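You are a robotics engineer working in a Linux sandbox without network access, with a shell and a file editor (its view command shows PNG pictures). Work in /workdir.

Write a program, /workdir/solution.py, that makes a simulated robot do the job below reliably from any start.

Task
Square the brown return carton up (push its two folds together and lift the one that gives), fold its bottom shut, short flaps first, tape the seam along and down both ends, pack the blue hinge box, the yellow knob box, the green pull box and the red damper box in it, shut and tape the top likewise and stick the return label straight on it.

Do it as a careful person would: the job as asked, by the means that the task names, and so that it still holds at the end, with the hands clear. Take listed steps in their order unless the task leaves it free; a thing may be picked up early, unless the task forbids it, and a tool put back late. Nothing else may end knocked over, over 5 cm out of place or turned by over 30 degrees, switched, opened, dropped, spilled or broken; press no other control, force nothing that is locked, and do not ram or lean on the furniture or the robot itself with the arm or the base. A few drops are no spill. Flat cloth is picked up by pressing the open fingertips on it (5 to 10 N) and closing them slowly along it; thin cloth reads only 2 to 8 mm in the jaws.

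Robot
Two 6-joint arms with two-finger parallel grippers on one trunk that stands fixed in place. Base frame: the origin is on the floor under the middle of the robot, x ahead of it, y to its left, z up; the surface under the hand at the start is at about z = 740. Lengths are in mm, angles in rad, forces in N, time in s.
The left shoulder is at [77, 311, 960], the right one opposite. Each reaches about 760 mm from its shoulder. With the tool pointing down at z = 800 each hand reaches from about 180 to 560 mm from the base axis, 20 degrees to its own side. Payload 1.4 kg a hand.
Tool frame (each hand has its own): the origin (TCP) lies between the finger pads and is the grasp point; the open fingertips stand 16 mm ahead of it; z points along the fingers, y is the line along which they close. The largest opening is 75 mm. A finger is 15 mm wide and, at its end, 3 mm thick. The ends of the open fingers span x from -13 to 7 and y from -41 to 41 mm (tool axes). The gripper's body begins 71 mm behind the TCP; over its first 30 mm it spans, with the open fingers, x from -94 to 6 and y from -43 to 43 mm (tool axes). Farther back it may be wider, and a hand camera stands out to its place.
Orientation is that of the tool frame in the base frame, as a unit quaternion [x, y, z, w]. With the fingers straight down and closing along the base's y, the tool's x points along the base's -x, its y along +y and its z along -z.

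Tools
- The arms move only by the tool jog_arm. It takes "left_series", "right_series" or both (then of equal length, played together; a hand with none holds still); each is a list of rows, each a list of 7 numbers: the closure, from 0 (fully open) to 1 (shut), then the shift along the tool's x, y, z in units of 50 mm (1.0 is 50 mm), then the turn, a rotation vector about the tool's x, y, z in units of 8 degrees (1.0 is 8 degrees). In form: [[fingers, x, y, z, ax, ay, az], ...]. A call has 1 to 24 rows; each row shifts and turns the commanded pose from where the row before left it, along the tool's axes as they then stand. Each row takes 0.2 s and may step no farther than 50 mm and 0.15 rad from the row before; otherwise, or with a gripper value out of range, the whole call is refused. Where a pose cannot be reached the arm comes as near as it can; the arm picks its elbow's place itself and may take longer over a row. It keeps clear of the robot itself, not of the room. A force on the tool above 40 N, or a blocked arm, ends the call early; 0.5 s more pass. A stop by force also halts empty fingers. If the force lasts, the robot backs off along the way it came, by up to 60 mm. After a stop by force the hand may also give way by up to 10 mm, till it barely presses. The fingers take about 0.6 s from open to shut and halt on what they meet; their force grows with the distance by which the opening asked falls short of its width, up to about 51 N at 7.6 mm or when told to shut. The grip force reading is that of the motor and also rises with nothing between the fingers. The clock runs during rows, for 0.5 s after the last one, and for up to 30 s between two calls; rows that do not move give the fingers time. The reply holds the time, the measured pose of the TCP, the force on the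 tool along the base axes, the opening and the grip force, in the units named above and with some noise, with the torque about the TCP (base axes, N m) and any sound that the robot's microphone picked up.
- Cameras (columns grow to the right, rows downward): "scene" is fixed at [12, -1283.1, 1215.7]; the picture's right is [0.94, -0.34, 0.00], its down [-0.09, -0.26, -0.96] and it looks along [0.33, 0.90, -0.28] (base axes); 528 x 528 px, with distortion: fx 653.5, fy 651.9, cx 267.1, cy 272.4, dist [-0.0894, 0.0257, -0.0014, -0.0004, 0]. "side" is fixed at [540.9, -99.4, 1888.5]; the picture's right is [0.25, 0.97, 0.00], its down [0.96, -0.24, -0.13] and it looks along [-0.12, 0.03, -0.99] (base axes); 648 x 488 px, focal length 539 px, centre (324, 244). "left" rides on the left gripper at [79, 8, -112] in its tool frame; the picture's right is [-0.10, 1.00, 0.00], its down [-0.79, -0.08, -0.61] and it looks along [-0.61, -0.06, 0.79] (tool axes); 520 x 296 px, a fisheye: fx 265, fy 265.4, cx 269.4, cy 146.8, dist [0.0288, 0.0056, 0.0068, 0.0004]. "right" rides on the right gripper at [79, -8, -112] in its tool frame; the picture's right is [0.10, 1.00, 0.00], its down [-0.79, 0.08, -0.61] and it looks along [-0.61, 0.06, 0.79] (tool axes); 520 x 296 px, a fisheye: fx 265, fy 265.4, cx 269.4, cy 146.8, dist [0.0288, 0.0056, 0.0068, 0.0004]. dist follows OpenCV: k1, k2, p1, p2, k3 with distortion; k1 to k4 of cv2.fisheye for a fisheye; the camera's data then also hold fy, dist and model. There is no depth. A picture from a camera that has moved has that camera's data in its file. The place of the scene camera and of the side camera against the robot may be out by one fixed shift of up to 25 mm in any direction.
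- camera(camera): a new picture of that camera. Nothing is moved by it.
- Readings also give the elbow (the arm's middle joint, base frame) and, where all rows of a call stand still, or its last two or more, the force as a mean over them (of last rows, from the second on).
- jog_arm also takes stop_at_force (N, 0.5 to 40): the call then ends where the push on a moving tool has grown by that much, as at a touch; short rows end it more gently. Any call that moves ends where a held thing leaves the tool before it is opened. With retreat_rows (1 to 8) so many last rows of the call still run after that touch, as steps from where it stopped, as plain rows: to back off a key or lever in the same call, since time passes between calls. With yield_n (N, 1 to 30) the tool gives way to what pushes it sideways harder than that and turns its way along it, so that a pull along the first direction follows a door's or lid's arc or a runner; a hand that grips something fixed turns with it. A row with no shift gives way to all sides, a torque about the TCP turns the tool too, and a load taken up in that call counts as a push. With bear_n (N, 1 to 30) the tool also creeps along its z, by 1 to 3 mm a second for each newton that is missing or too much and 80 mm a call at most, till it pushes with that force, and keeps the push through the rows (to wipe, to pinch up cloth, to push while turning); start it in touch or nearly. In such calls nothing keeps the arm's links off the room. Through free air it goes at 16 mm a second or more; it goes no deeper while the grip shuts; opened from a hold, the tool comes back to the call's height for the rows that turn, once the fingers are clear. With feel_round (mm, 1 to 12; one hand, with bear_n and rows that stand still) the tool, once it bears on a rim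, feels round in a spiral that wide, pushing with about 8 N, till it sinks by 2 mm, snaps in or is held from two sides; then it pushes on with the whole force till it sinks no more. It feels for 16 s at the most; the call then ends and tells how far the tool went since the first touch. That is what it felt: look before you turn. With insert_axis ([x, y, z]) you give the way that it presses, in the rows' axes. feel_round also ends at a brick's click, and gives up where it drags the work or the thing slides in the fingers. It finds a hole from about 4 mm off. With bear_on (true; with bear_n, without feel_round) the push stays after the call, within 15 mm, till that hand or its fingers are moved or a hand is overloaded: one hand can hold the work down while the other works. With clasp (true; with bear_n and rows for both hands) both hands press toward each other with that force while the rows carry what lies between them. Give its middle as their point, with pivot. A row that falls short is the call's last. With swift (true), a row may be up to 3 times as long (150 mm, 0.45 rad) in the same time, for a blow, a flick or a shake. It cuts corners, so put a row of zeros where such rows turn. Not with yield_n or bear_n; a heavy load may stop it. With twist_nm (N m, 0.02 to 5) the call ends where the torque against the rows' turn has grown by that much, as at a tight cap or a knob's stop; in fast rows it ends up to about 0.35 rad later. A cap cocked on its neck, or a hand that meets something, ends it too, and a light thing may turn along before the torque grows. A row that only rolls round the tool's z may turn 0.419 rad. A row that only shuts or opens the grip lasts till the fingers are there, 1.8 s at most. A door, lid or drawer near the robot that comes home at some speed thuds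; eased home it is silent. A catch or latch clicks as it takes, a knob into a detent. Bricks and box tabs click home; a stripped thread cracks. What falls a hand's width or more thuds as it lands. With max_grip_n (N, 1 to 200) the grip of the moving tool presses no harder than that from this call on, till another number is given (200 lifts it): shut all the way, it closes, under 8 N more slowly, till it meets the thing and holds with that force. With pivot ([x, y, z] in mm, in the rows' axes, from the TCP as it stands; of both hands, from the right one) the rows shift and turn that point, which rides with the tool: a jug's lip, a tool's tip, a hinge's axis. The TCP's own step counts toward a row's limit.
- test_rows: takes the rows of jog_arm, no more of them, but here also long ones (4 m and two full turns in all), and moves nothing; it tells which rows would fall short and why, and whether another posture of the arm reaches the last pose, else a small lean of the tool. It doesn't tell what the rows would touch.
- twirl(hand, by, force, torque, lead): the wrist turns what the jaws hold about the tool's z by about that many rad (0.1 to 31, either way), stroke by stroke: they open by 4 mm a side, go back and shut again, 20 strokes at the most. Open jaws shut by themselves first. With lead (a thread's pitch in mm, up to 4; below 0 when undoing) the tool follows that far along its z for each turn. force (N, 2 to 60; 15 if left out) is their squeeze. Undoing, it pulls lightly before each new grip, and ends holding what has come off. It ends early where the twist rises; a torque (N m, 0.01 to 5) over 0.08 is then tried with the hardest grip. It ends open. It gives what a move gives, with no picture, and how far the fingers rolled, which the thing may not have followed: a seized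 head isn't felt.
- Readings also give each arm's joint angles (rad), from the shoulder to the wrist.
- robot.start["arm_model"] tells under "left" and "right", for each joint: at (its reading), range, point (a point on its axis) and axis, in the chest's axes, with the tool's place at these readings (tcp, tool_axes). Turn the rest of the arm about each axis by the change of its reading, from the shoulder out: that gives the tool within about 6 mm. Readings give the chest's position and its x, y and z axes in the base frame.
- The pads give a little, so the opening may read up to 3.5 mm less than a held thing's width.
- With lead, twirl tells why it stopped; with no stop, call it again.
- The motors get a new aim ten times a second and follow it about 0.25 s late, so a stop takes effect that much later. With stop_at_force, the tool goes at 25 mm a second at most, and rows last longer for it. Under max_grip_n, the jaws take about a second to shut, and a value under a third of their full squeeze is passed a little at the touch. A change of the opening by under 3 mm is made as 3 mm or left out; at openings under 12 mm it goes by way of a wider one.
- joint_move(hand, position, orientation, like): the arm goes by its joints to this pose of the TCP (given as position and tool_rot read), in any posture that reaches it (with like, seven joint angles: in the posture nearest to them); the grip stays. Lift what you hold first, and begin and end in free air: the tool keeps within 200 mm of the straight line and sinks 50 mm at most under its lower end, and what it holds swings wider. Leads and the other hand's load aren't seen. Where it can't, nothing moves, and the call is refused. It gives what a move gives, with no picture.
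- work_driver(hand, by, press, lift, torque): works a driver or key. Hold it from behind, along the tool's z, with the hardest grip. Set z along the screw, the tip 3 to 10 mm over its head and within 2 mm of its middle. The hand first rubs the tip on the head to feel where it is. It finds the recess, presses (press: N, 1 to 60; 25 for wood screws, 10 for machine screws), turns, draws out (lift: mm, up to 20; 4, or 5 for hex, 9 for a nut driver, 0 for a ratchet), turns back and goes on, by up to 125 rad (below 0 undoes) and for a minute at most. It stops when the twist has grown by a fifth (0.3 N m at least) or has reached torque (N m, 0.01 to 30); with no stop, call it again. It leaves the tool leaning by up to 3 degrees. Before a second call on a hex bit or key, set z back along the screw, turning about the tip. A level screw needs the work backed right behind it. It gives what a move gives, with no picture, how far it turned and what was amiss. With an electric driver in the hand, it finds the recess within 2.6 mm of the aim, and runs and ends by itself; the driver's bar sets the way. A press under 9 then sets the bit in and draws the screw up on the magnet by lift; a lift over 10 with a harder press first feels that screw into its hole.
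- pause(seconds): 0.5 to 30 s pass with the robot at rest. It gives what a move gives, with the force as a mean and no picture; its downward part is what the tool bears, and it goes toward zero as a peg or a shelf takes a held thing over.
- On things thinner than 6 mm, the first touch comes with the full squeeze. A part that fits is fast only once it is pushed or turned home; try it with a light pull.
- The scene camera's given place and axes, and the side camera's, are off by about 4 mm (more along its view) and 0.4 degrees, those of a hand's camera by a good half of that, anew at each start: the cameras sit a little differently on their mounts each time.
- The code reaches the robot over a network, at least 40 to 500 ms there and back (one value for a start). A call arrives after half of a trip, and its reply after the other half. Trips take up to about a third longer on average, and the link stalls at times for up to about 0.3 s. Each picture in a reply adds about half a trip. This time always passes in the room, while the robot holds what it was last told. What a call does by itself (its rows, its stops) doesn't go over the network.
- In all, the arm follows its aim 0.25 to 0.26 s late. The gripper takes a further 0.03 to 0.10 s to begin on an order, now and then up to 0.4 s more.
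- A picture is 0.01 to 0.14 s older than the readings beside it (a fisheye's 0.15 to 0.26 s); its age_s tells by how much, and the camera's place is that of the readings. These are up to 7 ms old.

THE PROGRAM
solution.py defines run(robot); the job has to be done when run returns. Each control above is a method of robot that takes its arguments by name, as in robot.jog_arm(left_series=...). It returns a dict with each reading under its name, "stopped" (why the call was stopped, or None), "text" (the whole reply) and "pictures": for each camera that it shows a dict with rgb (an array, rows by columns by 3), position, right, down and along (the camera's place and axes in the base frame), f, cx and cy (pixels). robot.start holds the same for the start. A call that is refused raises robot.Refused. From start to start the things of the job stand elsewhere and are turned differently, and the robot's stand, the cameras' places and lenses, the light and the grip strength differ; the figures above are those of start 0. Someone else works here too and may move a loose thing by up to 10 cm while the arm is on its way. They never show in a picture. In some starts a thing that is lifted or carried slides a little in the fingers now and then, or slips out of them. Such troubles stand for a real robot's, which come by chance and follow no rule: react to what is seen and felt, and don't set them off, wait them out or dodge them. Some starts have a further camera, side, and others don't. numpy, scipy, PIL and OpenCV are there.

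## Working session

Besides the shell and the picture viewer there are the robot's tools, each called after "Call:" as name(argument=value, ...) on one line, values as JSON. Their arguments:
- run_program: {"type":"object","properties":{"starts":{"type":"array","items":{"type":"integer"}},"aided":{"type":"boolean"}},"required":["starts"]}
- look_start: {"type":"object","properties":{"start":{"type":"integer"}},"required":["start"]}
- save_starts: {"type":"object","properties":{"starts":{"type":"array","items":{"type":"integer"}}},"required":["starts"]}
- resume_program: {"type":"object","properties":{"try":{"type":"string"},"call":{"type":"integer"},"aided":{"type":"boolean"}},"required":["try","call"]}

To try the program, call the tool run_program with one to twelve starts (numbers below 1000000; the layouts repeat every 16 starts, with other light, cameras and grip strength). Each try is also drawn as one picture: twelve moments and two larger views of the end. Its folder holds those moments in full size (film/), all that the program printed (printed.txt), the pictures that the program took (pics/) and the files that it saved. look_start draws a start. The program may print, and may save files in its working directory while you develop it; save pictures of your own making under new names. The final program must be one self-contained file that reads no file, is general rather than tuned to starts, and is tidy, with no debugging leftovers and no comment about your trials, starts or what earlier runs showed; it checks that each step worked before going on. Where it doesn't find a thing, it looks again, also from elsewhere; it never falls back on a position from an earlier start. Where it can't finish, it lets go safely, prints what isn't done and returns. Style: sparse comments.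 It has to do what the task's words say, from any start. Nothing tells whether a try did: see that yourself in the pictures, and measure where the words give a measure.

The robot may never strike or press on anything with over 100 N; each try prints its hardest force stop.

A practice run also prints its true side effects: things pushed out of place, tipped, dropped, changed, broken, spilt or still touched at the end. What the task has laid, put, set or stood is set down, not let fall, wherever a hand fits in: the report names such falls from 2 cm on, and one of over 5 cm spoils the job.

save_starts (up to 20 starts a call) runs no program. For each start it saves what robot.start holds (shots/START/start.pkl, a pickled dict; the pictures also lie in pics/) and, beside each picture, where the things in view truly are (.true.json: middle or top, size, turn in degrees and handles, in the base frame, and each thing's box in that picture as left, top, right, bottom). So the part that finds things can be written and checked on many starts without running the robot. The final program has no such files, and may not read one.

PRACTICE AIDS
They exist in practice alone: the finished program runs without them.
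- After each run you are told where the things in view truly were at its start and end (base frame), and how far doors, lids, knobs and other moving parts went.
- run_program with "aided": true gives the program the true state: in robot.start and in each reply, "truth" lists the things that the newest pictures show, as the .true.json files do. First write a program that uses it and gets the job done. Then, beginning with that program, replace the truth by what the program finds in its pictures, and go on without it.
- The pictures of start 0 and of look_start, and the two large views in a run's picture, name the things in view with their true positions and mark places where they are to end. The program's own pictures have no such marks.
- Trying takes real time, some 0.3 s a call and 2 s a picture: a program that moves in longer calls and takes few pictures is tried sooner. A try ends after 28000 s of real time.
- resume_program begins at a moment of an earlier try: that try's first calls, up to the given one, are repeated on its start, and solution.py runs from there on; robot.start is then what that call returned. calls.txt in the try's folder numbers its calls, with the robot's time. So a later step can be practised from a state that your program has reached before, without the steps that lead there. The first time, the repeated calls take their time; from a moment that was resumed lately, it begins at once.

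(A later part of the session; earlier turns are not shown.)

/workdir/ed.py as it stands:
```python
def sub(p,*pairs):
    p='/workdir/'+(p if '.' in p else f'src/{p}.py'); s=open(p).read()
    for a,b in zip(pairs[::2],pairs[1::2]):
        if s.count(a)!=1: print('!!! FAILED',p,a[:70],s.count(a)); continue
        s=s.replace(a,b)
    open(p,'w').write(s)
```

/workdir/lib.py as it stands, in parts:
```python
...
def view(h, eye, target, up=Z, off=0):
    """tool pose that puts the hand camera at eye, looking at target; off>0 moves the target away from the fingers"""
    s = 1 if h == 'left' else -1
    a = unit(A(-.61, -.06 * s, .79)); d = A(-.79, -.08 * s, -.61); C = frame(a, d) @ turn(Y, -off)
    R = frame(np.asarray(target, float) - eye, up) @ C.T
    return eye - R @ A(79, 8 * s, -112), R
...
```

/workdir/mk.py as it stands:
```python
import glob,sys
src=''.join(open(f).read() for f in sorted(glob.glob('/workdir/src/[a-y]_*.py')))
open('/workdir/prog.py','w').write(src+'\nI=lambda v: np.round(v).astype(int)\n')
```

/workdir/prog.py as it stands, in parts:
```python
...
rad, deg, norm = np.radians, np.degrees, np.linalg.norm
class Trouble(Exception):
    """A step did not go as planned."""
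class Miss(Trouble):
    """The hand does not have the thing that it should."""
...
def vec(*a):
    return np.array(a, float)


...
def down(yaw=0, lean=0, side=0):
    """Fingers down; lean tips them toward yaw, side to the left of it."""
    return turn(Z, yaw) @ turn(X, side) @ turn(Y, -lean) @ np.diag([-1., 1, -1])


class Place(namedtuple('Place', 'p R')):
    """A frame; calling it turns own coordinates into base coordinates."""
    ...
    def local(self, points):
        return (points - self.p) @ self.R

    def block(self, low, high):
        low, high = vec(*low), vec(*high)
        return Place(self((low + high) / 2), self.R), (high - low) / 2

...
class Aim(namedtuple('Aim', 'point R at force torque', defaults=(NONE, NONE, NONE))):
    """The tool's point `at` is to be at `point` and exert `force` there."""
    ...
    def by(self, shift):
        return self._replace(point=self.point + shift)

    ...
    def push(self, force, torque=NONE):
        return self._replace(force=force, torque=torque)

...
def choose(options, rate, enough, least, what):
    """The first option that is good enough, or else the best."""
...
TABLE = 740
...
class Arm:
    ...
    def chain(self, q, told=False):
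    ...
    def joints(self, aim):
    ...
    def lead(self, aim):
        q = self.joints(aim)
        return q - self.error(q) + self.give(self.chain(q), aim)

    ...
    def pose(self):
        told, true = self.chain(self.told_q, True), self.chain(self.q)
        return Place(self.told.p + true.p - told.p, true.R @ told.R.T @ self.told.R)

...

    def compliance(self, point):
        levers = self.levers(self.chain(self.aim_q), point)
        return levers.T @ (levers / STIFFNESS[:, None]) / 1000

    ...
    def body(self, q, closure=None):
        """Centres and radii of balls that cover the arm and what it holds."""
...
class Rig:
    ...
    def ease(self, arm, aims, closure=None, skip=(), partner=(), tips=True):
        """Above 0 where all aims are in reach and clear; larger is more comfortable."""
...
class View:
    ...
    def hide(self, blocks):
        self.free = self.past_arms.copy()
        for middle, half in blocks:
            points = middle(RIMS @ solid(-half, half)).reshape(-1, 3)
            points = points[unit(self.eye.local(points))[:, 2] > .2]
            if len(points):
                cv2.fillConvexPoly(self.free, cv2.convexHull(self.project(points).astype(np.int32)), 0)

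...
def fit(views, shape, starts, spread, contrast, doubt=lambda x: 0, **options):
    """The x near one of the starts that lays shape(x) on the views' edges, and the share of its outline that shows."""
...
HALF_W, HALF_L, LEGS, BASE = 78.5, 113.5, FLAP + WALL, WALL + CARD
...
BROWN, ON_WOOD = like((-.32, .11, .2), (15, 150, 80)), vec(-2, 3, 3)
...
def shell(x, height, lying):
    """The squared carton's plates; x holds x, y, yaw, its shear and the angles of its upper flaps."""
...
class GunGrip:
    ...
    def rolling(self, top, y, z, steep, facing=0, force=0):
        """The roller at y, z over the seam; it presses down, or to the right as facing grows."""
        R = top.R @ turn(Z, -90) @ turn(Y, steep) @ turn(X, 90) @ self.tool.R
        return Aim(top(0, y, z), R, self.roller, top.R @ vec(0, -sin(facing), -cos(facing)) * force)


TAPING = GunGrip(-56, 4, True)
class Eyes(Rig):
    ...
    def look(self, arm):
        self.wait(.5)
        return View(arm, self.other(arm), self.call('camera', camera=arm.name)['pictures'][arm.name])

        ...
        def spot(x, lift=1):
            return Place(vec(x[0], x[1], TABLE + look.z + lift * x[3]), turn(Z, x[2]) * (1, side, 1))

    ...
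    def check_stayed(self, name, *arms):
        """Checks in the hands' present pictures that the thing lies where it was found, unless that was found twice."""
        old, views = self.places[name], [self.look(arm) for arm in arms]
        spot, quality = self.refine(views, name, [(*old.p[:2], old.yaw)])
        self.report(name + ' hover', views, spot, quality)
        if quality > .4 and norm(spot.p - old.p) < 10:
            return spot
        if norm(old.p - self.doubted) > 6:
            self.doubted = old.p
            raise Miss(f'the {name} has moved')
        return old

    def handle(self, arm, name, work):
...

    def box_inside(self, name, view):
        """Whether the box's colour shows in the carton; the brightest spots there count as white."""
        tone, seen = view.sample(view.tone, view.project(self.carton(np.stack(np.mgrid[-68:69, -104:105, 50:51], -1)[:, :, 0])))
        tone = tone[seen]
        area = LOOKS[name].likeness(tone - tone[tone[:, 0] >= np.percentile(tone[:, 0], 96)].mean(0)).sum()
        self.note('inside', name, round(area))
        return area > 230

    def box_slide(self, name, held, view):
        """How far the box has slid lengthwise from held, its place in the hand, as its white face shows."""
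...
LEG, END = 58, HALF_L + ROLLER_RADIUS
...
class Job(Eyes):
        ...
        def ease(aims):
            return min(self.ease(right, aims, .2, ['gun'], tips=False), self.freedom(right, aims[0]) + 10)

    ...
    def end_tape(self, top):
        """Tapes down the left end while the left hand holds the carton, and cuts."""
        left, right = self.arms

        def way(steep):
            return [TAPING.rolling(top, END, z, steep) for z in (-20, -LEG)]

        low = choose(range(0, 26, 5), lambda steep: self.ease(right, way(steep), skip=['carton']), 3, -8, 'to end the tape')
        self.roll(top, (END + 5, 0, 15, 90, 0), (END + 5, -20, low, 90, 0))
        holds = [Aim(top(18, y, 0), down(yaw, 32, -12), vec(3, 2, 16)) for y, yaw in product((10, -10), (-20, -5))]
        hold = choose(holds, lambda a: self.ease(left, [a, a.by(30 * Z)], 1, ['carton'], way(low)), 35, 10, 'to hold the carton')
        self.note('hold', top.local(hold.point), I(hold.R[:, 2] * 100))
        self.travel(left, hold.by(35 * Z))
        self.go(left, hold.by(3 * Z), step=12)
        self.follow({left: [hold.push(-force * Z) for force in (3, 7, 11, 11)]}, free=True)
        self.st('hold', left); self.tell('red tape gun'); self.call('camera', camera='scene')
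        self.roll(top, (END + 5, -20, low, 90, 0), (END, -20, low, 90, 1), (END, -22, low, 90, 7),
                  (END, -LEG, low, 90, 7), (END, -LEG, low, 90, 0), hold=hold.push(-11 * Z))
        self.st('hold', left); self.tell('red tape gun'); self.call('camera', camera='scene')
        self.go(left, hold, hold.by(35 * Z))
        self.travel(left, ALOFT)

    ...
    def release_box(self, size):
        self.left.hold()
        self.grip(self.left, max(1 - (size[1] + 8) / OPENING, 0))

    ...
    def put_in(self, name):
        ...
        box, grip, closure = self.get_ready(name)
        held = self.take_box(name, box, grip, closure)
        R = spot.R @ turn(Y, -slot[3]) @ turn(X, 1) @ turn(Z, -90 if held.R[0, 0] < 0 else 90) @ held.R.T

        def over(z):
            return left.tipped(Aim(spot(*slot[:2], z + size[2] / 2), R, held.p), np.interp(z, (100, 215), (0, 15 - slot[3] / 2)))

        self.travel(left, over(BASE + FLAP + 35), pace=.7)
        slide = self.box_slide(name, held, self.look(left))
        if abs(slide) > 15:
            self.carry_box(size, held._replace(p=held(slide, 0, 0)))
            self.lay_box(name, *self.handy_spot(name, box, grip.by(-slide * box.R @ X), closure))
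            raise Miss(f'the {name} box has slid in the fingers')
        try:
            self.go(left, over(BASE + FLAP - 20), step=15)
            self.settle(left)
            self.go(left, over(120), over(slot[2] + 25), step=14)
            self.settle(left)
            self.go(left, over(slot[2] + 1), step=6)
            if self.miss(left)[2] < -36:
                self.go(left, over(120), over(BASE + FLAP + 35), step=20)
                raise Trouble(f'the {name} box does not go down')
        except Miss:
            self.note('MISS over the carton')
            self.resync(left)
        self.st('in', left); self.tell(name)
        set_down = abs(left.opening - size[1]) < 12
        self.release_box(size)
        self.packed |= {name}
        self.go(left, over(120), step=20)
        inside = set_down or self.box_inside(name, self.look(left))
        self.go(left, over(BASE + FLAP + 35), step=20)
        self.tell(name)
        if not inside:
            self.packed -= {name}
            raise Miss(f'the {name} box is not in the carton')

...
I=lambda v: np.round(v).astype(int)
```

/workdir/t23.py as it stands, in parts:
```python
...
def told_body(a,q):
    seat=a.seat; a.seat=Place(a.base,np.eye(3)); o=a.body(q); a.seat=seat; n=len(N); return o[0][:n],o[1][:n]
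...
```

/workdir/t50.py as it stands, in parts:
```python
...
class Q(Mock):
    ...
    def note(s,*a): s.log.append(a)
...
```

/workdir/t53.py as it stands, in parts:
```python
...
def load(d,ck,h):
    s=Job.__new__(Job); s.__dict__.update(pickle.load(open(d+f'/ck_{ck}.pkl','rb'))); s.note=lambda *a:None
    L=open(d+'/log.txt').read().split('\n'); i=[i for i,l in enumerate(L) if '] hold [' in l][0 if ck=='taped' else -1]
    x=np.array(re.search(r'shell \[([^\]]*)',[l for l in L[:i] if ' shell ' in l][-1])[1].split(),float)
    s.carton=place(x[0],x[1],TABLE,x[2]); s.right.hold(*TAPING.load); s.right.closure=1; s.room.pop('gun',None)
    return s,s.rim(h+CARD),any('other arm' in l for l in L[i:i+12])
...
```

```bash
cd /workdir && sed -n 1,75p src/d_sight.py; grep -n "^def \|^class " src/d_sight.py src/a_geom.py; cat aid.py
```

```text
# ---------------------------------------------------------------- the hand cameras

TONES = vec([1 / 3, 1, 0], [1 / 3, -1, 1], [1 / 3, 0, -1])
FINGER = vec((9, -3, 20), (9, 6, 20), (-12, -3, 20), (9, -3, -75), (9, 29, -55), (9, 27, -78), (-45, -3, -40), (-45, 27, -60))
RACK = vec(*product((-25, 14), (-42, 0, 42), (-72, -105)))


class View:
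    """A hand camera's picture; the arm's calibration tells where it was taken from."""

    def __init__(self, arm, other, picture):
        self.arm, self.rgb, self.cast = arm, picture['rgb'], NONE
        self.focal, self.centre = vec(picture['f'], picture['fy']), vec(picture['cx'], picture['cy'])
        angles = np.linspace(0, 1.4, 300)
        self.fisheye = angles, angles * (1 + angles[:, None] ** vec(2, 4, 6, 8) @ picture['dist'])
        axes = Rotation.from_matrix(np.c_[picture['right'], picture['down'], picture['along']]).as_matrix()
        self.mount = Place(arm.told.local(picture['position']), arm.told.R.T @ axes)
        chain, tool = arm.chain(arm.q), arm.pose
        self.q, self.slack = arm.q - arm.offset, (tool.p - chain.p, chain.R.T @ tool.R)
        self.locate()
        self.free = self.past_arms = np.ones(self.rgb.shape[:2], np.uint8)
        for body in (arm, other):
            balls = zip(*body.body(body.q, 1 - body.opening / OPENING))
            for ball, radius in (pair for i, pair in enumerate(balls) if body is other or i not in FINGERS):
                way = norm(ball - self.eye.p)
                if way > radius + 8 and self.eye.local(ball)[2] > .2 * way:
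                    cv2.circle(self.free, self.project(ball).astype(int).tolist(),
                               int(1.1 * self.focal[0] * np.arcsin(radius / way)), 0, -1)
        for part in (RACK, *[(FINGER + arm.opening / 2 * Y) * (1, side, 1) for side in (-1, 1)]):
            cv2.fillConvexPoly(self.free, cv2.convexHull(self.project(tool(part)).astype(np.int32)), 0)

    def locate(self):
        p, R = self.arm.chain(self.q + self.arm.offset)[:2]
        tool = Place(p + self.slack[0], R @ self.slack[1])
        self.eye = Place(tool(self.mount.p + self.arm.mount[:3]), tool.R @ spin(self.arm.mount[3:]) @ self.mount.R)

    def hide(self, blocks):
        self.free = self.past_arms.copy()
        for middle, half in blocks:
            points = middle(RIMS @ solid(-half, half)).reshape(-1, 3)
            points = points[unit(self.eye.local(points))[:, 2] > .2]
            if len(points):
                cv2.fillConvexPoly(self.free, cv2.convexHull(self.project(points).astype(np.int32)), 0)

    @cached_property
    def tone(self):
        """Logarithms of brightness, red over green and green over blue."""
        return (np.log(cv2.GaussianBlur(self.rgb + np.float32(12), (0, 0), .6)) @ TONES).astype(np.float32)

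    def sample(self, image, pixels):
        """The image's values at the pixels, and whether these are in plain view."""
        pixels = pixels.astype(np.float32)
        return cv2.remap(image, pixels, None, cv2.INTER_LINEAR), cv2.remap(self.free, pixels, None, cv2.INTER_NEAREST) > 0

    def sees(self, point):
        return self.sample(self.free, self.project(point)[None, None])[1].item()

    def bent(self):
        angles, radii = self.fisheye
        return angles, radii * (1 + self.arm.optics[0] + self.arm.optics[1] * angles ** 2)

    def project(self, points):
        d = self.eye.local(points)
        radius = np.interp(np.arctan2(norm(d[..., :2], axis=-1), d[..., 2]), *self.bent())
        return unit(d[..., :2]) * radius[..., None] * self.focal + self.centre + self.arm.optics[2:]

    def rays(self, pixels):
        u = (pixels - self.centre - self.arm.optics[2:]) / self.focal
        angle = np.interp(norm(u, axis=-1), *self.bent()[::-1])[..., None]
        return np.concatenate([unit(u) * np.sin(angle), np.cos(angle)], -1) @ self.eye.R.T


def match(views):
src/d_sight.py:10:class View:
src/d_sight.py:75:def match(views):
src/d_sight.py:96:def calibrate(arms, views):
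src/d_sight.py:143:def plate(corner, u, v):
src/d_sight.py:147:def solid(low, high):
src/d_sight.py:153:def depth(eye, rays, plates):
src/d_sight.py:163:class Edges:
src/d_sight.py:206:def fit(views, shape, starts, spread, contrast, doubt=lambda x: 0, **options):
src/d_sight.py:232:def mosaic(views, z, likeness):
src/d_sight.py:243:def whiten(views):
src/d_sight.py:257:def spotted(chart, plates, yaws):
src/a_geom.py:20:class Trouble(Exception):
src/a_geom.py:24:class Miss(Trouble):
src/a_geom.py:30:def vec(*a):
src/a_geom.py:34:def unit(v):
src/a_geom.py:38:def sin(a):
src/a_geom.py:42:def cos(a):
src/a_geom.py:46:def wrap(a, period=360):
src/a_geom.py:50:def heading(v):
src/a_geom.py:54:def spin(v):
src/a_geom.py:58:def turn(axis, angle):
src/a_geom.py:62:def rotvec(R):
src/a_geom.py:66:def frame(z, x):
src/a_geom.py:72:def down(yaw=0, lean=0, side=0):
src/a_geom.py:77:class Place(namedtuple('Place', 'p R')):
src/a_geom.py:95:def place(x, y, z, yaw=0):
src/a_geom.py:99:def distance(points, block):
src/a_geom.py:105:class Aim(namedtuple('Aim', 'point R at force torque', defaults=(NONE, NONE, NONE))):
src/a_geom.py:129:def between(a, b, step, swing, n=0):
src/a_geom.py:137:def shortest(nodes, scale, clear):
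src/a_geom.py:156:def ramp(*rows, step):
src/a_geom.py:163:def choose(options, rate, enough, least, what):
from dev import *
STEPS='survey parked square stood short long taped cleared tipped open blue yellow green red short2 long2 taped2 freed gun label rest'.split()
class Aid(Dev,Job):
    def work(s,first='survey',last=None):
        for n,(_,*f) in list(zip(STEPS,s.steps()))[STEPS.index(first):STEPS.index(last)+1 if last else None]:
            s.attempt(*f)
            if n=='survey': s.align()
            s.save(n)
```

```bash
cd /workdir && ls runs | awk -F_ '{print $1}' | sort -n | uniq -c | tail -32 | awk '{printf "%s:%s ", $2,$1}'; echo; ls runs/137_start147; sed -n 365,385p runs/137_start147/calls.txt | cut -c1-260
```

```text
107:12 108:1 109:1 110:1 111:1 112:1 113:1 114:12 115:1 116:1 117:1 118:6 119:1 120:1 121:1 122:12 123:1 124:2 125:1 126:1 127:1 128:1 129:1 130:1 131:1 132:1 133:12 134:1 135:12 136:12 137:12 138:1 
calls.txt
film
film.png
pics
printed.txt
solution.py
365 672.2 s jog_arm
366 674.6 s jog_arm
367 675.6 s pause
368 675.6 s camera
369 679.7 s jog_arm
370 682.0 s jog_arm
371 683.8 s jog_arm
372 685.0 s jog_arm
373 685.9 s jog_arm
374 687.1 s jog_arm
375 688.1 s jog_arm
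376 689.1 s jog_arm
377 690.8 s jog_arm
378 691.5 s joint_move
379 692.3 s jog_arm
380 694.1 s jog_arm
381 694.8 s joint_move
382 696.1 s jog_arm
383 697.6 s jog_arm
384 701.0 s jog_arm
385 705.0 s jog_arm
```

```bash
cd /workdir && grep -l "held thing left" runs/1[0-3]*/calls.txt | wc -l; for f in runs/1[0-3]*/calls.txt; do n=$(wc -l < $f); grep "held thing left" $f | awk -v f=$f -v n=$n '{print f, n, $0}' | cut -c1-200; done | grep "right hand" | tail -50
```

```text
0
```

```bash
cd /workdir && grep -H "MISS\|TROUBLE" runs/{107,114,118,122,133,136}_*/log.txt 2>/dev/null | cut -c1-230 | sed 's/runs\///; s/\/log.txt//' | head -90
```

```text
107_start62:[365 689s] TROUBLE stopped in row 1 (right hand): the held thing left the tool; the commanded pose is now the measured one ['<lambda>', 'tape', 'first_leg', 'roll', 'follow', 'play']
107_start62:[455 841s] TROUBLE the gun is not to be seen ['<lambda>', 'tape', 'start_tape', 'handle', 'raise_gun', 'take_gun']
107_start62:[537 983s] TROUBLE the gun is not to be seen ['<lambda>', 'tape', 'start_tape', 'handle', 'raise_gun', 'take_gun']
107_start62:[617 1114s] TROUBLE the gun is not to be seen ['<lambda>', 'tape', 'start_tape', 'handle', 'raise_gun', 'take_gun']
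107_start66:[382 679s] MISS the gun slid in the fingers
107_start66:[416 731s] MISS the gun slid in the fingers
107_start66:[1251 2009s] MISS the gun slid in the fingers
107_start66:[1445 2278s] MISS the gun slid in the fingers
107_start66:[1480 2330s] MISS the gun slid in the fingers
107_start66:[1516 2385s] MISS the gun slid in the fingers
107_start68:[1278 2066s] TROUBLE the label does not lie straight ['stick_label']
107_start68:[1331 2173s] TROUBLE the label does not lie straight ['stick_label']
107_start68:[1384 2279s] TROUBLE the label does not lie straight ['stick_label']
107_start68:[1436 2382s] TROUBLE the label does not lie straight ['stick_label']
107_start69:[362 644s] MISS the gun slid in the fingers
107_start71:[319 653s] TROUBLE the carton is not to be seen ['<lambda>', 'handle', 'square', 'find_carton']
107_start71:[372 771s] TROUBLE no room or reach to slide the carton ['<lambda>', 'handle', 'square', 'lay_ready', 'drag', 'choose']
107_start71:[479 985s] TROUBLE the carton is not to be seen ['<lambda>', 'handle', 'square', 'lay_ready', 'find']
107_start71:[644 1341s] MISS the carton has moved
118_start72:[501 870s] MISS the blue has moved
118_start84:[540 962s] MISS the red has moved
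118_start85:[742 1233s] TROUBLE a place is out of the left arm's reach ['pack', 'handle', '<lambda>', 'put_in', 'travel']
118_start85:[843 1384s] MISS the red has moved
118_start85:[865 1412s] MISS stopped in row 4 (left hand): the held thing left the tool; the commanded pose is now the measured one
118_start87:[1293 2118s] MISS stopped in row 7 (right hand): the held thing left the tool; the commanded pose is now the measured one
118_start88:[511 1045s] MISS stopped in row 4 (left hand): the held thing left the tool; the commanded pose is now the measured one
133_start104:[613 1180s] TROUBLE the green is not to be seen ['<lambda>', 'make_room', 'handle', '<lambda>', 'get_ready', 'find']
133_start104:[679 1300s] MISS the green has moved
133_start104:[1441 2731s] TROUBLE the right arm falls short ['return_gun', 'move_gun', 'handle', 'work', 'take_gun', 'find']
133_start106:[286 497s] TROUBLE the carton is not to be seen ['<lambda>', 'handle', 'square', 'find_carton']
133_start110:[365 729s] MISS the gun slid in the fingers
133_start110:[400 791s] MISS the gun slid in the fingers
133_start110:[1247 2288s] MISS stopped in row 4 (right hand): the held thing left the tool; the commanded pose is now the measured one
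136_start126:[955 1583s] TROUBLE the near flap jams ['<lambda>', 'fold_long', 'crease_long']
136_start127:[1037 1852s] TROUBLE stopped in row 6 (right hand): the force on the tool passed its limit at 40 N (the readings are from after the stop); the commanded pose is now the measured one ['<lambda>', 'tape', '
136_start128:[469 966s] MISS stopped in row 7 (right hand): the held thing left the tool; the commanded pose is now the measured one
136_start132:[137 221s] MISS stopped in row 8 (right hand): the held thing left the tool; the commanded pose is now the measured one
```

View /workdir/runs/137_start147/film.png

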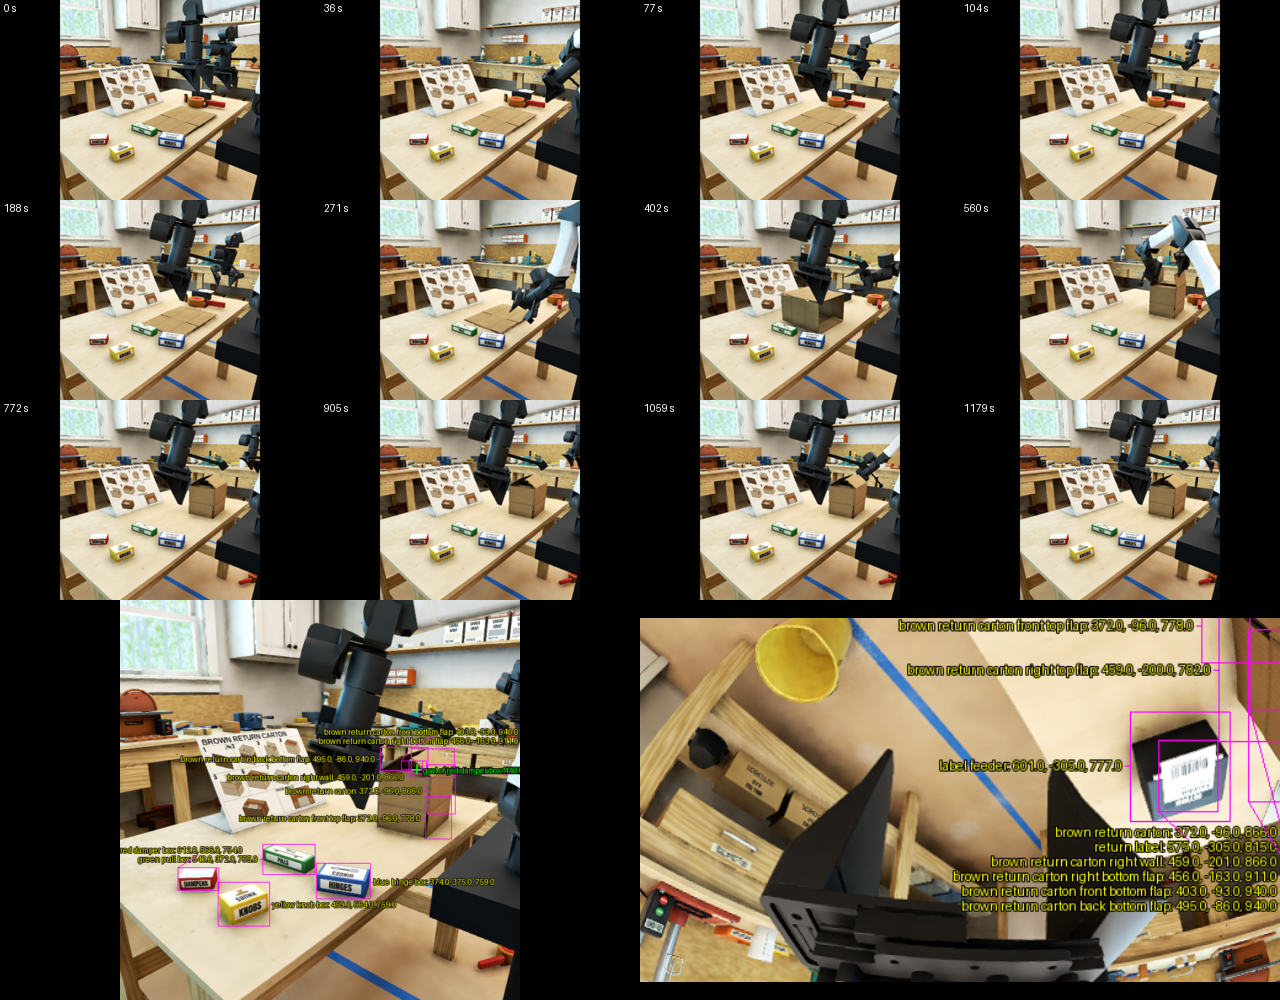

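```bash
cd /workdir && cat mock.py | head -80; cat mm; sed -n 105,176p src/a_geom.py; sed -n 200,270p src/d_sight.py
```

```text
"""Kinematic stand-in: runs the job on believed places, reports reach and collision trouble."""
from aid import *
import inspect,t7
class Mock(Aid):
    t=0; verbose=1
    def __init__(s,lay):
        r=t7.R(); r.start=pickle.load(open('shots/0/start.pkl','rb')); super().__init__(r); s.bad=[]
        fs=[f for f in sorted(glob.glob('runs/*/ck_survey.pkl')) if int(f.split('start')[1].split('/')[0])%16==lay]; f=f'v/ck{lay}.pkl'
        if not fs and not os.path.exists(f):
            arms,V,T,s0=pickle.load(open(f'runs/077_start{lay+16}/survey.pkl','rb'))
            for v in V: v.past_arms=v.free
            s.arms=s.left,s.right=arms; s.room['unseen']=[]; s.take_stock(V); pickle.dump({k:v for k,v in s.__dict__.items() if k!='robot'},open(f,'wb'))
        s.__dict__.update(pickle.load(open(fs[-1] if fs else f,'rb'))); s.T={}
    def note(s,*a):
        if s.verbose>1 or a[0] in os.environ.get('N','').split(','): print('  ',*a)
    def st(s,*a,**k): pass
    tell=save=dump=look=st
    def check_stayed(s,n,*a): return s.places[n]
    def hub(s): return np.ones(3,bool)
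    def seize_gun(s,*g): s.right.opening=22; return super().seize_gun(*g)
    def call(s,c,**a): s.t+=a.get('seconds',.3); return {}
    def flag(s,m):
        fr=[f for f in inspect.stack() if f.function not in ('flag','play','move','go','follow','grip','settle','roll','press','travel','route','rest')][0]
        m=f'{fr.function}:{fr.lineno} {m}'
        if m not in s.bad[-3:]: s.bad.append(m); s.verbose and print('  ',m)
    def play(s,paths,**o):
        n=max(map(len,paths.values())); s.t+=.2*n+.8*(n//24+1); worst={}
        for i in range(n):
            for arm,p in paths.items():
                a=arm.aim=p[min(i,len(p)-1)]; arm.aim_q=q=arm.joints(a); arm.told_q=q-arm.error(q); arm.told=Place(*arm.chain(arm.told_q,True)[:2]); arm.sent=arm.told
            for arm in paths:
                q=arm.aim_q; names=[k for k,b in s.room.items() for _ in b]+['shoulder','other']; g=s.gaps(arm,q); g[FINGER_ENDS]+=8
                if len(arm.balls): g[-len(arm.balls):,names.index('table')]+=40
                vals={'reach':(arm.leeway(q)-1,I(deg(q)))}
                for k in set(names)-{'carton','work',*([s.busy] if hasattr(s,'busy') else [])}: c=g[:,[n_==k for n_ in names]]; vals[k]=(c.min()-{'robot':4,'other':15}.get(k,0),c.min(1).argmin())
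                for k,v in vals.items():
                    if v[0]<worst.get((arm.name,k),(-.5,))[0]: worst[arm.name,k]=v
        if worst: s.flag(' '.join(f'{a[0]}/{k} {v[0]:.0f} {v[1]}' for (a,k),v in worst.items()))
    def route(s,arm,goal,skip):
        names=[k for k,b in s.room.items() if k not in skip for _ in b]+['shoulder','other']
        g=s.gaps(arm,np.array([arm.q,goal]),skip=skip)
        for e in (0,1):
            for j,k in enumerate(names):
                if g[e,:,j].min()<float(os.environ.get("G",0)): s.flag(f'travel {arm.name} {("starts","ends")[e]} in {k} {g[e,:,j].min():.0f} ball {g[e,:,j].argmin()}')
        return super().route(arm,goal,skip)
    def find(s,n,*arms): s.busy=n; s.each(arms,lambda arm:s.circle(arm,s.places[n].p,2)); return s.places[n]
    lift_wall=lambda s,f,A,force: s.go(s.right,*[s.lifter(f,a,force=force) for a in A],step=8)
    def find_carton(s,st,*o):
        s.each(s.arms,lambda arm:s.circle(arm,s.carton(0,0,80),2,370,480,40)); s.shear=0; s.stance=st; s.longs,s.shorts=vec(*[st.longs[0]]*2),vec(*[st.shorts[0]]*2); s.views=[]
        s.carton_lies(s.carton,st.height) if st.lying else s.carton_stands(s.carton,st.height,FLAP*cos(min(st.longs[0],st.shorts[0]))+4)
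    def tape_shown(s,h): return 1
    box_inside=lambda s,*a: True
    def box_slide(s,name,*a):
        done=s.__dict__.setdefault('slid',set())
        if name in done: return 0
        done.add(name); return s.random.choice([-1,1])*s.random.uniform(.25,.49)*BOXES[name][0]
    def attempt(s,f,d=None): f()
    def pin_flat(s,*f):
        with suppress(Miss): super().pin_flat(*f)
    def find_label(s,v,spot,droop=0): return spot
    def pinch_flap(s,*a):
        r=super().pinch_flap(*a); r[0].opening=3; return r
    def take_box(s,n,*a): s.left.opening=BOXES[n][1]; return super().take_box(n,*a)
    def rake(s,n,b):
        super().rake(n,b); s.enter(n,Place(s.left.aim.point*(1,1,0)+b.p*Z-40*unit((b.p-s.left.base)*(1,1,0)),b.R))
if __name__=='__main__':
    for lay in map(int,sys.argv[3:]):
        print('layout',lay); m=Mock(lay); m.verbose=int(os.environ.get('V',1))
        try: m.work(sys.argv[1],sys.argv[2])
        except Trouble as e: print('   TROUBLE',e,[f.name for f in traceback.extract_tb(sys.exc_info()[2])][2:5])
#!/bin/bash
# mm first last layouts...
export OMP_NUM_THREADS=1 OPENBLAS_NUM_THREADS=1; a=$1; b=$2; shift 2; cd /workdir
echo $@ | tr ' ' '\n' | xargs -P2 -I{} sh -c "timeout 280 python3 mock.py $a $b {} > v/m{} 2>&1"; for l in $@; do cat v/m$l; done | sed 's/  */ /g; s/\[ /[/g'
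class Aim(namedtuple('Aim', 'point R at force torque', defaults=(NONE, NONE, NONE))):
    """The tool's point `at` is to be at `point` and exert `force` there."""

    @property
    def tcp(self):
        return self.point - self.R @ self.at

    def by(self, shift):
        return self._replace(point=self.point + shift)

    def back(self, way):
        return self.by(-way * self.R[:, 2])

    def carried(self, old, new):
        return self._replace(point=new(old.local(self.point)), R=new.R @ old.R.T @ self.R)

    def push(self, force, torque=NONE):
        return self._replace(force=force, torque=torque)

    def about(self, at):
        lever = self.R @ (self.at - at)
        return Aim(self.point - lever, self.R, at, self.force, self.torque + np.cross(lever, self.force) / 1000)


def between(a, b, step, swing, n=0):
    a = a.about(b.at)
    r = rotvec(b.R @ a.R.T)
    n = n or int(max(norm(b.point - a.point) / step, deg(norm(r)) / swing, norm(b.force - a.force) / 2) - 1e-6) + 1
    return [Aim(a.point + t * (b.point - a.point), spin(t * r) @ a.R, b.at, a.force + t * (b.force - a.force),
                a.torque + t * (b.torque - a.torque)) for t in np.arange(1, n + 1) / n]


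def shortest(nodes, scale, clear):
    """A way from the first node to the second; scale turns their units into checked steps."""
    cost = cdist(nodes * scale, nodes * scale) + 2
    queue, reached = [(0, 0, [0, 0])], set()
    for _ in range(4000):
        if not queue:
            break
        _, length, path = heappop(queue)
        a, b = path[-2:]
        if b in reached or not clear(np.linspace(nodes[a], nodes[b], int(cost[a, b]))).all():
            continue
        if b == 1:
            return nodes[path[1:]]
        reached.add(b)
        for c in set(range(len(nodes))) - reached:
            heappush(queue, (length + cost[b, c] + cost[c, 1], length + cost[b, c], path + [c]))
    return None


def ramp(*rows, step):
    """Rows filled in so that no column changes by more than its step."""
    rows = vec(*rows)
    return [row for a, b in zip(rows, rows[1:])
            for row in np.linspace(a, b, int(np.max(np.abs(b - a) / step) - 1e-6) + 2)[1:]]


def choose(options, rate, enough, least, what):
    """The first option that is good enough, or else the best."""
    best, mark = None, least
    for option in options:
        value = rate(option)
        if value >= enough:
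            return option
        if value > mark:
            best, mark = option, value
    if best is None:
        raise Trouble(f'no room or reach {what}')
    return best


            weighed = self.slope.T * (8 * self.weight * pull.max(1) / width)
            change = change + np.linalg.solve(weighed @ self.slope + np.diag(spread ** -2.), weighed @ (
                (pull * off).sum(1) / (pull.sum(1) + 1e-9)) - (stray + change) / spread ** 2)
        return change


def fit(views, shape, starts, spread, contrast, doubt=lambda x: 0, **options):
    """The x near one of the starts that lays shape(x) on the views' edges, and the share of its outline that shows."""
    spread = vec(*spread)
    grid = vec(*product(*[np.linspace(-s, s, n) for s, n in zip(spread, (13, 13, 9))]))
    grid = np.pad(grid, ((0, 0), (0, len(spread) - 3)))

    def rough(start):
        scores = Edges(views, shape, start, contrast, np.arange(-50., 51), **options).scores(grid, 5)
        return scores.max(), start + grid[scores.argmax()]

    def fine(x):
        mean = x
        for widths in ((5, 5, 4, 4, 3, 3), (3, 2.5, 2, 2, 2, 2), (2, 1.5, 1.5, 1.5, 1.5, 1.5)):
            edges = Edges(views, shape, x, contrast, np.arange(-12, 12.1, .5), **options)
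            x = x + edges.draw(0 * x, x - mean, spread, widths)
        edges = Edges(views, shape, x, contrast, vec(-1, 0, 1), **options)
        whole, outline = (np.average(edges.strength.max(1), weights=edges.weight * part) for part in (1, edges.outer))
        return whole - doubt(x), x, outline

    best = sorted((rough(vec(*start)) for start in starts), key=lambda found: -found[0])[:3]
    return max((fine(x) for _, x in best), key=lambda found: found[0])[1:]


GRID = np.stack(np.mgrid[60:1100:4, -860:860:4, :1], -1)[:, :, 0].astype(float)


def mosaic(views, z, likeness):
    """A map of likeness(tone) at height z over the table."""
    points, total, weights = GRID + (TABLE + z) * Z, 0, 1e-3
    for view in views:
        values, seen = view.sample(likeness(view.tone - view.cast).astype(np.float32), view.project(points))
        way = view.eye.p - points
        weight = seen * (way[..., 2] * 400 / (way ** 2).sum(-1)) ** 3
        total, weights = total + weight * values, weights + weight
    return (total / weights).astype(np.float32)


def whiten(views):
    """Gives each view the tone that the bare table has in it."""
    points = GRID[60:190:3, 100:340:3] + TABLE * Z
    tones = np.ma.masked_invalid([np.where(seen[..., None], tone, np.nan)
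                                  for tone, seen in (view.sample(view.tone, view.project(points)) for view in views)])
    tones, casts = tones.reshape(len(views), -1, 3), np.zeros((len(views), 1, 3))
    for _ in range(3):
        common = np.ma.median(tones - casts, 0)
        bare = (common[:, 0] > np.ma.median(common[:, 0])).filled(False)
        casts = np.ma.median((tones - common)[:, bare], 1, keepdims=True).filled(0)
    for view, cast in zip(views, casts[:, 0] + np.ma.median(common[bare], 0).filled(0)):
        view.cast = cast


def spotted(chart, plates, yaws):
    """The likeliest places of the shape on a map: for each, x, y and yaw at all yaws, the best first, and a score."""
    size, scores = int(norm(plates[..., :2], axis=-1).max() / 3) + 14, []
    for yaw in yaws:
        stamp = np.zeros((2 * size + 1,) * 2, np.float32)
        for corners in CORNERS @ place(0, 0, 0, yaw)(plates):
            cv2.fillConvexPoly(stamp, (corners[:, 1::-1] / 4 + size).round().astype(np.int32), 1)
        scores.append(cv2.filter2D(chart, -1, stamp - cv2.GaussianBlur(stamp, (0, 0), 4), borderType=cv2.BORDER_CONSTANT))
    scores, points = np.reshape(scores, (len(yaws), -1)), GRID.reshape(-1, 3)[:, :2]
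    while True:
        near = norm(points - points[scores.max(0).argmax()], axis=1) < 60
        starts = np.c_[points[near][scores[:, near].argmax(1)], yaws]
        yield starts[np.argsort(-scores[:, near].max(1))], max(scores.max(), 1e-6)
        scores[:, near] = -np.inf
```

```bash
cd /workdir && cat dev.py | head -120; cat sol_aid.py; cat mk_final.py
```

```text
"""Development harness: logging, checkpoints, truth."""
import sys,pickle,os,glob,time,traceback
sys.path.insert(0,'/workdir')
import prog
from prog import *
np.set_printoptions(precision=1,suppress=True,linewidth=200)
I=lambda v: np.round(v).astype(int)
CAL={12:[-1.1,.14,.6,.95,-1.82,.4, .1,-.1,1.1,1.2,1.3,-4.8]}
STD=[h+'_'+k for h in ('left','right') for k in ('position','tool_rot','wrist_force','torque','opening','gripper_force','joint angles','elbow')]+['stopped','clock','chest position','chest axes','text','pictures','truth','sound']
NAME={'carton':'carton','gun':'red tape gun','feeder':'label feeder','label':'return label','blue':'blue hinge box','yellow':'yellow knob box','green':'green pull box','red':'red damper box'}
def shell_truth(T,h,lying):
    m=(T['carton']['centre']+T['back wall']['centre'])/2; yaw=wrap(T['carton']['yaw']+90,180); c=place(*m[:2],0,yaw)
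    if lying: c=Place(c(-(76-(h-101))/2,0,0),c.R)
    end='bottom' if h==LEGS else 'top'; A=[]
    for side in (FAR,LEFT,NEAR,RIGHT):
        dirn=c.R@turn(Z,side)@X
        if lying: A.append(0); continue
        k=max((k for k in T if k.endswith(end+' flap')),key=lambda k:(T[k]['centre']-m)@dirn); A.append(T[k]['now'])
    o=c.local(T['back wall']['centre'])-c.local(T['carton']['centre']); o=o*np.sign(o[2 if lying else 0])
    return np.r_[c.p[:2],yaw,deg(np.arcsin(np.clip(o[1]/153.5,-1,1))),A]
class Dev:
    n=0; W=place(0,0,0);  quiet=False; clock=0; keep=False
    def say(s,*a):
        with open('log.txt','a') as f: print(*a,file=f)
    def note(s,*a): s.say(f'[{s.n} {s.clock:.0f}s]',*a)
    def call(s,control,**args):
        r=super().call(control,**args); s.n+=1; s.clock=r.get('clock',s.clock); s.take(r)
        if control=='camera' and s.keep:
            c=dict(r['pictures'][args['camera']]); c.update(cam=args['camera'],n=s.n,truth=r.get('truth'))
            pickle.dump(c,open(f'shot_{s.n:04d}_{c["cam"]}.pkl','wb'))
        extra=[f'{k[:70]}: {str(v)[:110]}' for k,v in r.items() if k not in STD and not any(w in k for w in ('allow a turn','taken','mean force','stops so far','stopped in')) and control!='camera']
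        if extra or r.get('stopped'): s.note(r.get('stopped') or '',*extra)
        if r.get('stopped') and 'held thing' not in r['stopped'] or 'thud' in str(r.get('heard')):
            for a in s.arms: a.name in str(r.get("stopped")) and s.note("  at",a.name[0],I(deg(a.q)),'p',I(a.pose.p),'told',I(a.told.p),'sent',I(a.sent.p),'F',I(a.force),'o',round(a.opening))
            if s.T: s.tell()
        return r
    def take(s,r):
        if not hasattr(s,'T'): s.T={}
        for t in r.get('truth') or []:
            t=dict(t)
            for k in ('centre','top','pivot','handles'):
                if k in t: t[k]=s.W(np.array(t[k],float))
            if 'yaw' in t: t['yaw']=round(t['yaw']+s.W.yaw,1)
            s.T[t['name'].replace('brown return ','').replace('carton ','')]=t
    def st(s,tag,*arms):
        for a in arms: s.note(tag,a.name[0],I(a.pose(a.aim.at)),'miss',I(s.miss(a)),I(deg(rotvec(a.aim.R@a.pose.R.T))),'F',I(a.force),'o',round(a.opening))
    def tell(s,*names,cam='scene',tag=''):
        if not s.T: return
        if cam: s.keep=True; s.call('camera',camera=cam); s.keep=False
        c=s.T['carton']; o=f"{tag} carton {I(c['centre'])} yaw {c['yaw']:.0f} tilt {c['tilt']} |"
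        for n,t in sorted(s.T.items()):
            if 'now' in t and n!='back wall' and abs(t['now'])>.9: o+=' '+''.join(w[0] for w in n.split()[:2])+' %.0f'%t['now']
        for n in names:
            n=next((k for k in s.T if k.startswith(n+' ') and k.endswith('box')),n)
            if n in s.T: o+=f" | {n} {I(s.T[n]['centre'])} {s.T[n].get('yaw')} {s.T[n].get('tilt')}"
        s.note(o)
    def save(s,name):
        s.wait(.5); d={k:v for k,v in s.__dict__.items() if k not in ('robot','put_back')}
        pickle.dump(d,open(f'ck_{name}.pkl','wb')); s.note('CHECKPOINT',name)
    def load(s,run,name):
        s.__dict__.update(pickle.load(open(glob.glob(f'/workdir/runs/{run}*/ck_{name}.pkl')[0],'rb')))
        if 'flaps' in s.__dict__ and 'shorts' not in s.__dict__: s.longs,s.shorts=s.flaps[::2],s.flaps[1::2]
    def align(s):
        if not s.T: return
        ns=['carton',*BOXES]; A=np.array([s.places[n].p[:2] for n in ns]); B=np.array([s.T[NAME[n]]['centre'][:2] for n in ns])
        k=norm(A-B,axis=1)<30; A,B=A[k],B[k]
        a,b=A-A.mean(0),B-B.mean(0); th=deg(np.arctan2(np.sum(b[:,0]*a[:,1]-b[:,1]*a[:,0]),np.sum(a*b)))
        s.W=Place(np.r_[A.mean(0),0]-turn(Z,th)@np.r_[B.mean(0),0],turn(Z,th)); T=list(s.T.values()); s.take(dict(truth=T))
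        s.note('survey',I(s.W.p),round(th,1),*[f'{n} {s.err(n,s.places[n])} q{q*100:.0f}' for n,q in zip(LOOKS,s.qualities)])
    def err(s,n,spot):
        t=s.T.get(NAME[n])
        return I(np.r_[(spot.p-t['centre'])[:2],wrap(spot.yaw-t['yaw'],180 if n in BOXES else 360)]) if t else ''
    def report(s,name,views,spot,q):
        s.note('found',name,I(np.r_[spot.p[:2],spot.yaw]),'err',s.err(name.split()[0],spot),f'q{q*100:.0f}'); s.dump(name,views)
    def report_shell(s,views,x,q,h,lying,shorts,longs):
        s.note('shell',I(x),'err',I(x-shell_truth(s.T,h,lying)) if 'back wall' in s.T else '',f'q{q*100:.0f}')
        s.dump('lying' if lying else 'rim',views,height=h,short=shorts[0],long=longs[0],shorts=shorts,longs=longs,x=x,q=q)
    def report_slide(s,name,held,view,x,q):
        t=s.T.get(NAME[name]); hand=view.arm.pose
        s.note('slide',name,I(x),'true',I(held.local(hand.local(t['centre']))) if t else '',f'q{q*100:.0f}'); s.dump('slide_'+name,[view],held=held,hand=hand)
    def report_label(s,views,x,q):
        s.note('label',I(x),'err',s.err('label',place(x[0],x[1],0,x[2])),f'q{q*100:.0f}'); s.dump('label',views,x=x)
    def dump(s,name,views,**k):
        for v in views: v.__dict__.pop('tone',None)
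        pickle.dump(dict(views=views,T=s.T,room=s.room,places=s.places,table=s.table,carton=getattr(s,'carton',None),**k),open(f'views_{s.n:04d}_{name.replace(" ","_")}.pkl','wb'))
def guard(job,f):
    try: f(job)
    except Exception: job.note(traceback.format_exc()[-900:])
import sys; sys.path.insert(0,'/workdir')
from aid import *
def main(b): b.take(b.robot.start); b.work()
def run(robot): guard(Aid(robot),main)
import glob,re,sys,ast
src=''.join(open(f).read() for f in sorted(glob.glob('/workdir/src/[a-y]_*.py')))
dev=re.compile(r"\s*self\.(note|st|tell|dump|report|report_shell|report_label|report_slide|qualities\.append)\(")
out=[l for l in src.split('\n') if not dev.match(l)]
src='\n'.join(out).replace('self.table, self.places, self.qualities = place(x, y, 0, yaw), {}, []','self.table, self.places = place(x, y, 0, yaw), {}')
src=src.replace("except Miss as miss:","except Miss:")
ast.parse(src); assert not re.search(r'\bI\(|scene',src)
open('/workdir/final.py','w').write(src)
```

```bash
cd /workdir && python3 - <<'EOF'
from ed import sub
sub('g_eyes','''        if norm(old.p - self.doubted) > 6:
            self.doubted = old.p
            raise Miss(f'the {name} has moved')
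        return old
''','''        if self.doubts(old):
            raise Miss(f'the {name} has moved')
        return old

    def doubts(self, spot):
        """A place that is in doubt is trusted once the thing has been found there a second time."""
        first, self.doubted = norm(spot.p - self.doubted) > 6, spot.p
        return first
''','''        """Checks in the hands' present pictures that the thing lies where it was found, unless that was found twice."""''',
'''        """Checks in the hands' present pictures that the thing lies where it was found."""''',
'''    def box_inside(self, name, view):''','''    def check_under(self, view, block):
        """Checks in a view from above, with block masked, that the open carton stands where it was found."""
        old, angles = self.carton, np.c_[self.longs, self.shorts].ravel()
        view.hide([block])
        x, quality = fit([view], lambda x: shell(np.r_[x, self.shear, angles], BASE, False),
                         [(*old(0, y, 0)[:2], old.yaw) for y in (0, -50, 50)], (30, 30, 9), ON_WOOD, creases=.6)
        off = np.r_[old.local(vec(*x[:2], TABLE))[:2], x[2] - old.yaw]
        self.note('under', I(off), round(quality, 2))
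        if (quality < .3 or (np.abs(off) > (8, 20, 4)).any()) and self.doubts(old):
            raise Trouble('the carton has moved')

    def box_inside(self, name, view):''')
sub('j_pack','''        slide = self.box_slide(name, held, self.look(left))
''','''        view = self.look(left)
        slide = self.box_slide(name, held, view)
''','''            raise Miss(f'the {name} box has slid in the fingers')
''','''            raise Miss(f'the {name} box has slid in the fingers')
        half = size / 2 + (14, 3, 3)
        self.check_under(view, Place(left.pose(held.p), left.pose.R @ held.R).block(-half, half))
''','''        self.release_box(size)
        self.packed |= {name}
''','''        self.packed |= {name}
        self.release_box(size)
''')
sub('b_arm','''    def compliance(self, point):''','''    def told_body(self, aim):
        """The arm's own balls where the robot takes them to be: at the motors' pose, which leads the true one."""
        centres, radii = self.body(self.joints(Aim(*self.chain(self.lead(aim), True)[:2])), 1)
        own = len(radii) - len(self.balls)
        return centres[:own], radii[:own]

    def compliance(self, point):''')
sub('i_tape','''        def way(steep):
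            return [TAPING.rolling(top, END, z, steep) for z in (-20, -LEG)]

''','''        def way(steep):
            return [TAPING.rolling(top, END, z, steep) for z in (-20, -LEG)]

        def rate(hold):
            (a, r), (b, s) = left.told_body(hold.push(-11 * Z)), right.told_body(way(low)[0])
            return min(self.ease(left, [hold, hold.by(30 * Z)], 1, ['carton'], way(low)), (cdist(a, b) - r[:, None] - s).min() + 8)

''','''        holds = [Aim(top(18, y, 0), down(yaw, 32, -12), vec(3, 2, 16)) for y, yaw in product((10, -10), (-20, -5))]
        hold = choose(holds, lambda a: self.ease(left, [a, a.by(30 * Z)], 1, ['carton'], way(low)), 35, 10, 'to hold the carton')
''','''        holds = [Aim(top(x, y, 0), down(yaw, 32, -12), vec(3, 2, 16))
                 for x, y, yaw in ((18, 10, -20), (12, 20, -12), (18, 10, -5), (7, 30, -5), (18, -10, -20), (18, -10, -5))]
        hold = choose(holds, rate, 35, 10, 'to hold the carton')
''')
EOF
python3 mk.py; cat > t55.py <<'EOF'
from t53 import *
O=((18, 10, -20), (12, 20, -12), (18, 10, -5), (7, 30, -5), (18, -10, -20), (18, -10, -5))
for ck,h in (('taped',LEGS),('taped2',BASE)):
  for d in sorted(glob.glob('runs/136_*'))+['runs/107_start63']:
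    if not os.path.exists(d+f'/ck_{ck}.pkl'): continue
    s,top,bad=load(d,ck,h); left,right=s.arms
    way=lambda steep:[TAPING.rolling(top, END, z, steep) for z in (-20, -LEG)]
    low = choose(range(0, 26, 5), lambda steep: s.ease(right, way(steep), skip=['carton']), 3, -800, 'to end the tape')
    out=[]
    for x,y,yaw in O:
        hold=Aim(top(x, y, 0), down(yaw, 32, -12), vec(3, 2, 16))
        (a, r), (b, t) = left.told_body(hold.push(-11 * Z)), right.told_body(way(low)[0])
        out.append('%3.0f/%3.0f'%(s.ease(left, [hold, hold.by(30 * Z)], 1, ['carton'], way(low)), (cdist(a, b) - r[:, None] - t).min()))
    print(ck,d[-3:],int(d.split('start')[1])%16,low,'BAD' if bad else '   ',' | '.join(out))
EOF
python3 t55.py
```

```text
taped 125 13 0      50/ 42 |  55/ 49 |  51/ 45 |  59/ 53 |  46/ 38 |  47/ 41
taped 126 14 0      41/ 21 |  46/ 29 |  42/ 24 |  51/ 36 |  35/ 16 |  36/ 20
taped 127 15 0 BAD  45/ 13 |  50/ 21 |  46/ 16 |  54/ 27 |  40/  8 |  41/ 12
taped 128 0 0      55/ 14 |  61/ 23 |  57/ 18 |  65/ 30 |  50/  9 |  49/ 13
taped 129 1 0      38/ 42 |  43/ 46 |  39/ 44 |  47/ 50 |  33/ 39 |  34/ 41
taped 130 2 0      48/ 48 |  53/ 53 |  50/ 50 |  57/ 56 |  44/ 43 |  45/ 46
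taped 131 3 0      58/ 38 |  63/ 46 |  59/ 42 |  67/ 51 |  53/ 35 |  55/ 36
taped 132 4 0      47/ 37 |  51/ 41 |  48/ 40 |  55/ 44 |  43/ 36 |  44/ 38
taped 133 5 0      59/ 36 |  65/ 44 |  61/ 39 |  67/ 50 |  55/ 31 |  53/ 34
taped 134 6 0      51/ 33 |  57/ 40 |  53/ 36 |  61/ 43 |  47/ 29 |  48/ 31
taped 135 7 0      50/ 63 |  55/ 67 |  51/ 64 |  58/ 66 |  46/ 57 |  48/ 57
taped 136 8 0      60/ 39 |  66/ 47 |  62/ 42 |  68/ 53 |  54/ 34 |  50/ 35
taped2 125 13 5      65/ 47 |  65/ 52 |  66/ 49 |  63/ 56 |  60/ 43 |  61/ 45
taped2 126 14 5      70/ 48 |  66/ 53 |  74/ 50 |  65/ 56 |  68/ 45 |  70/ 47
taped2 127 15 0      73/ 53 |  69/ 58 |  77/ 56 |  67/ 62 |  86/ 50 |  84/ 52
taped2 128 0 0      72/ 48 |  69/ 53 |  77/ 50 |  67/ 57 |  86/ 44 |  83/ 46
taped2 129 1 0      72/ 71 |  68/ 76 |  77/ 73 |  66/ 80 |  78/ 67 |  79/ 69
taped2 130 2 5      70/ 64 |  66/ 68 |  75/ 66 |  65/ 72 |  71/ 61 |  73/ 63
taped2 131 3 0      73/ 65 |  69/ 70 |  77/ 67 |  67/ 73 |  86/ 62 |  87/ 64
taped2 132 4 5      66/ 44 |  65/ 49 |  68/ 46 |  63/ 53 |  62/ 41 |  63/ 43
taped2 133 5 5      70/ 47 |  66/ 52 |  74/ 49 |  64/ 56 |  71/ 44 |  72/ 46
taped2 134 6 0      72/ 59 |  69/ 64 |  77/ 61 |  67/ 68 |  83/ 55 |  81/ 57
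taped2 135 7 0      72/ 77 |  68/ 82 |  77/ 79 |  66/ 86 |  76/ 74 |  77/ 76
taped2 136 8 0      73/ 73 |  69/ 78 |  78/ 75 |  68/ 82 |  86/ 70 |  85/ 72
```

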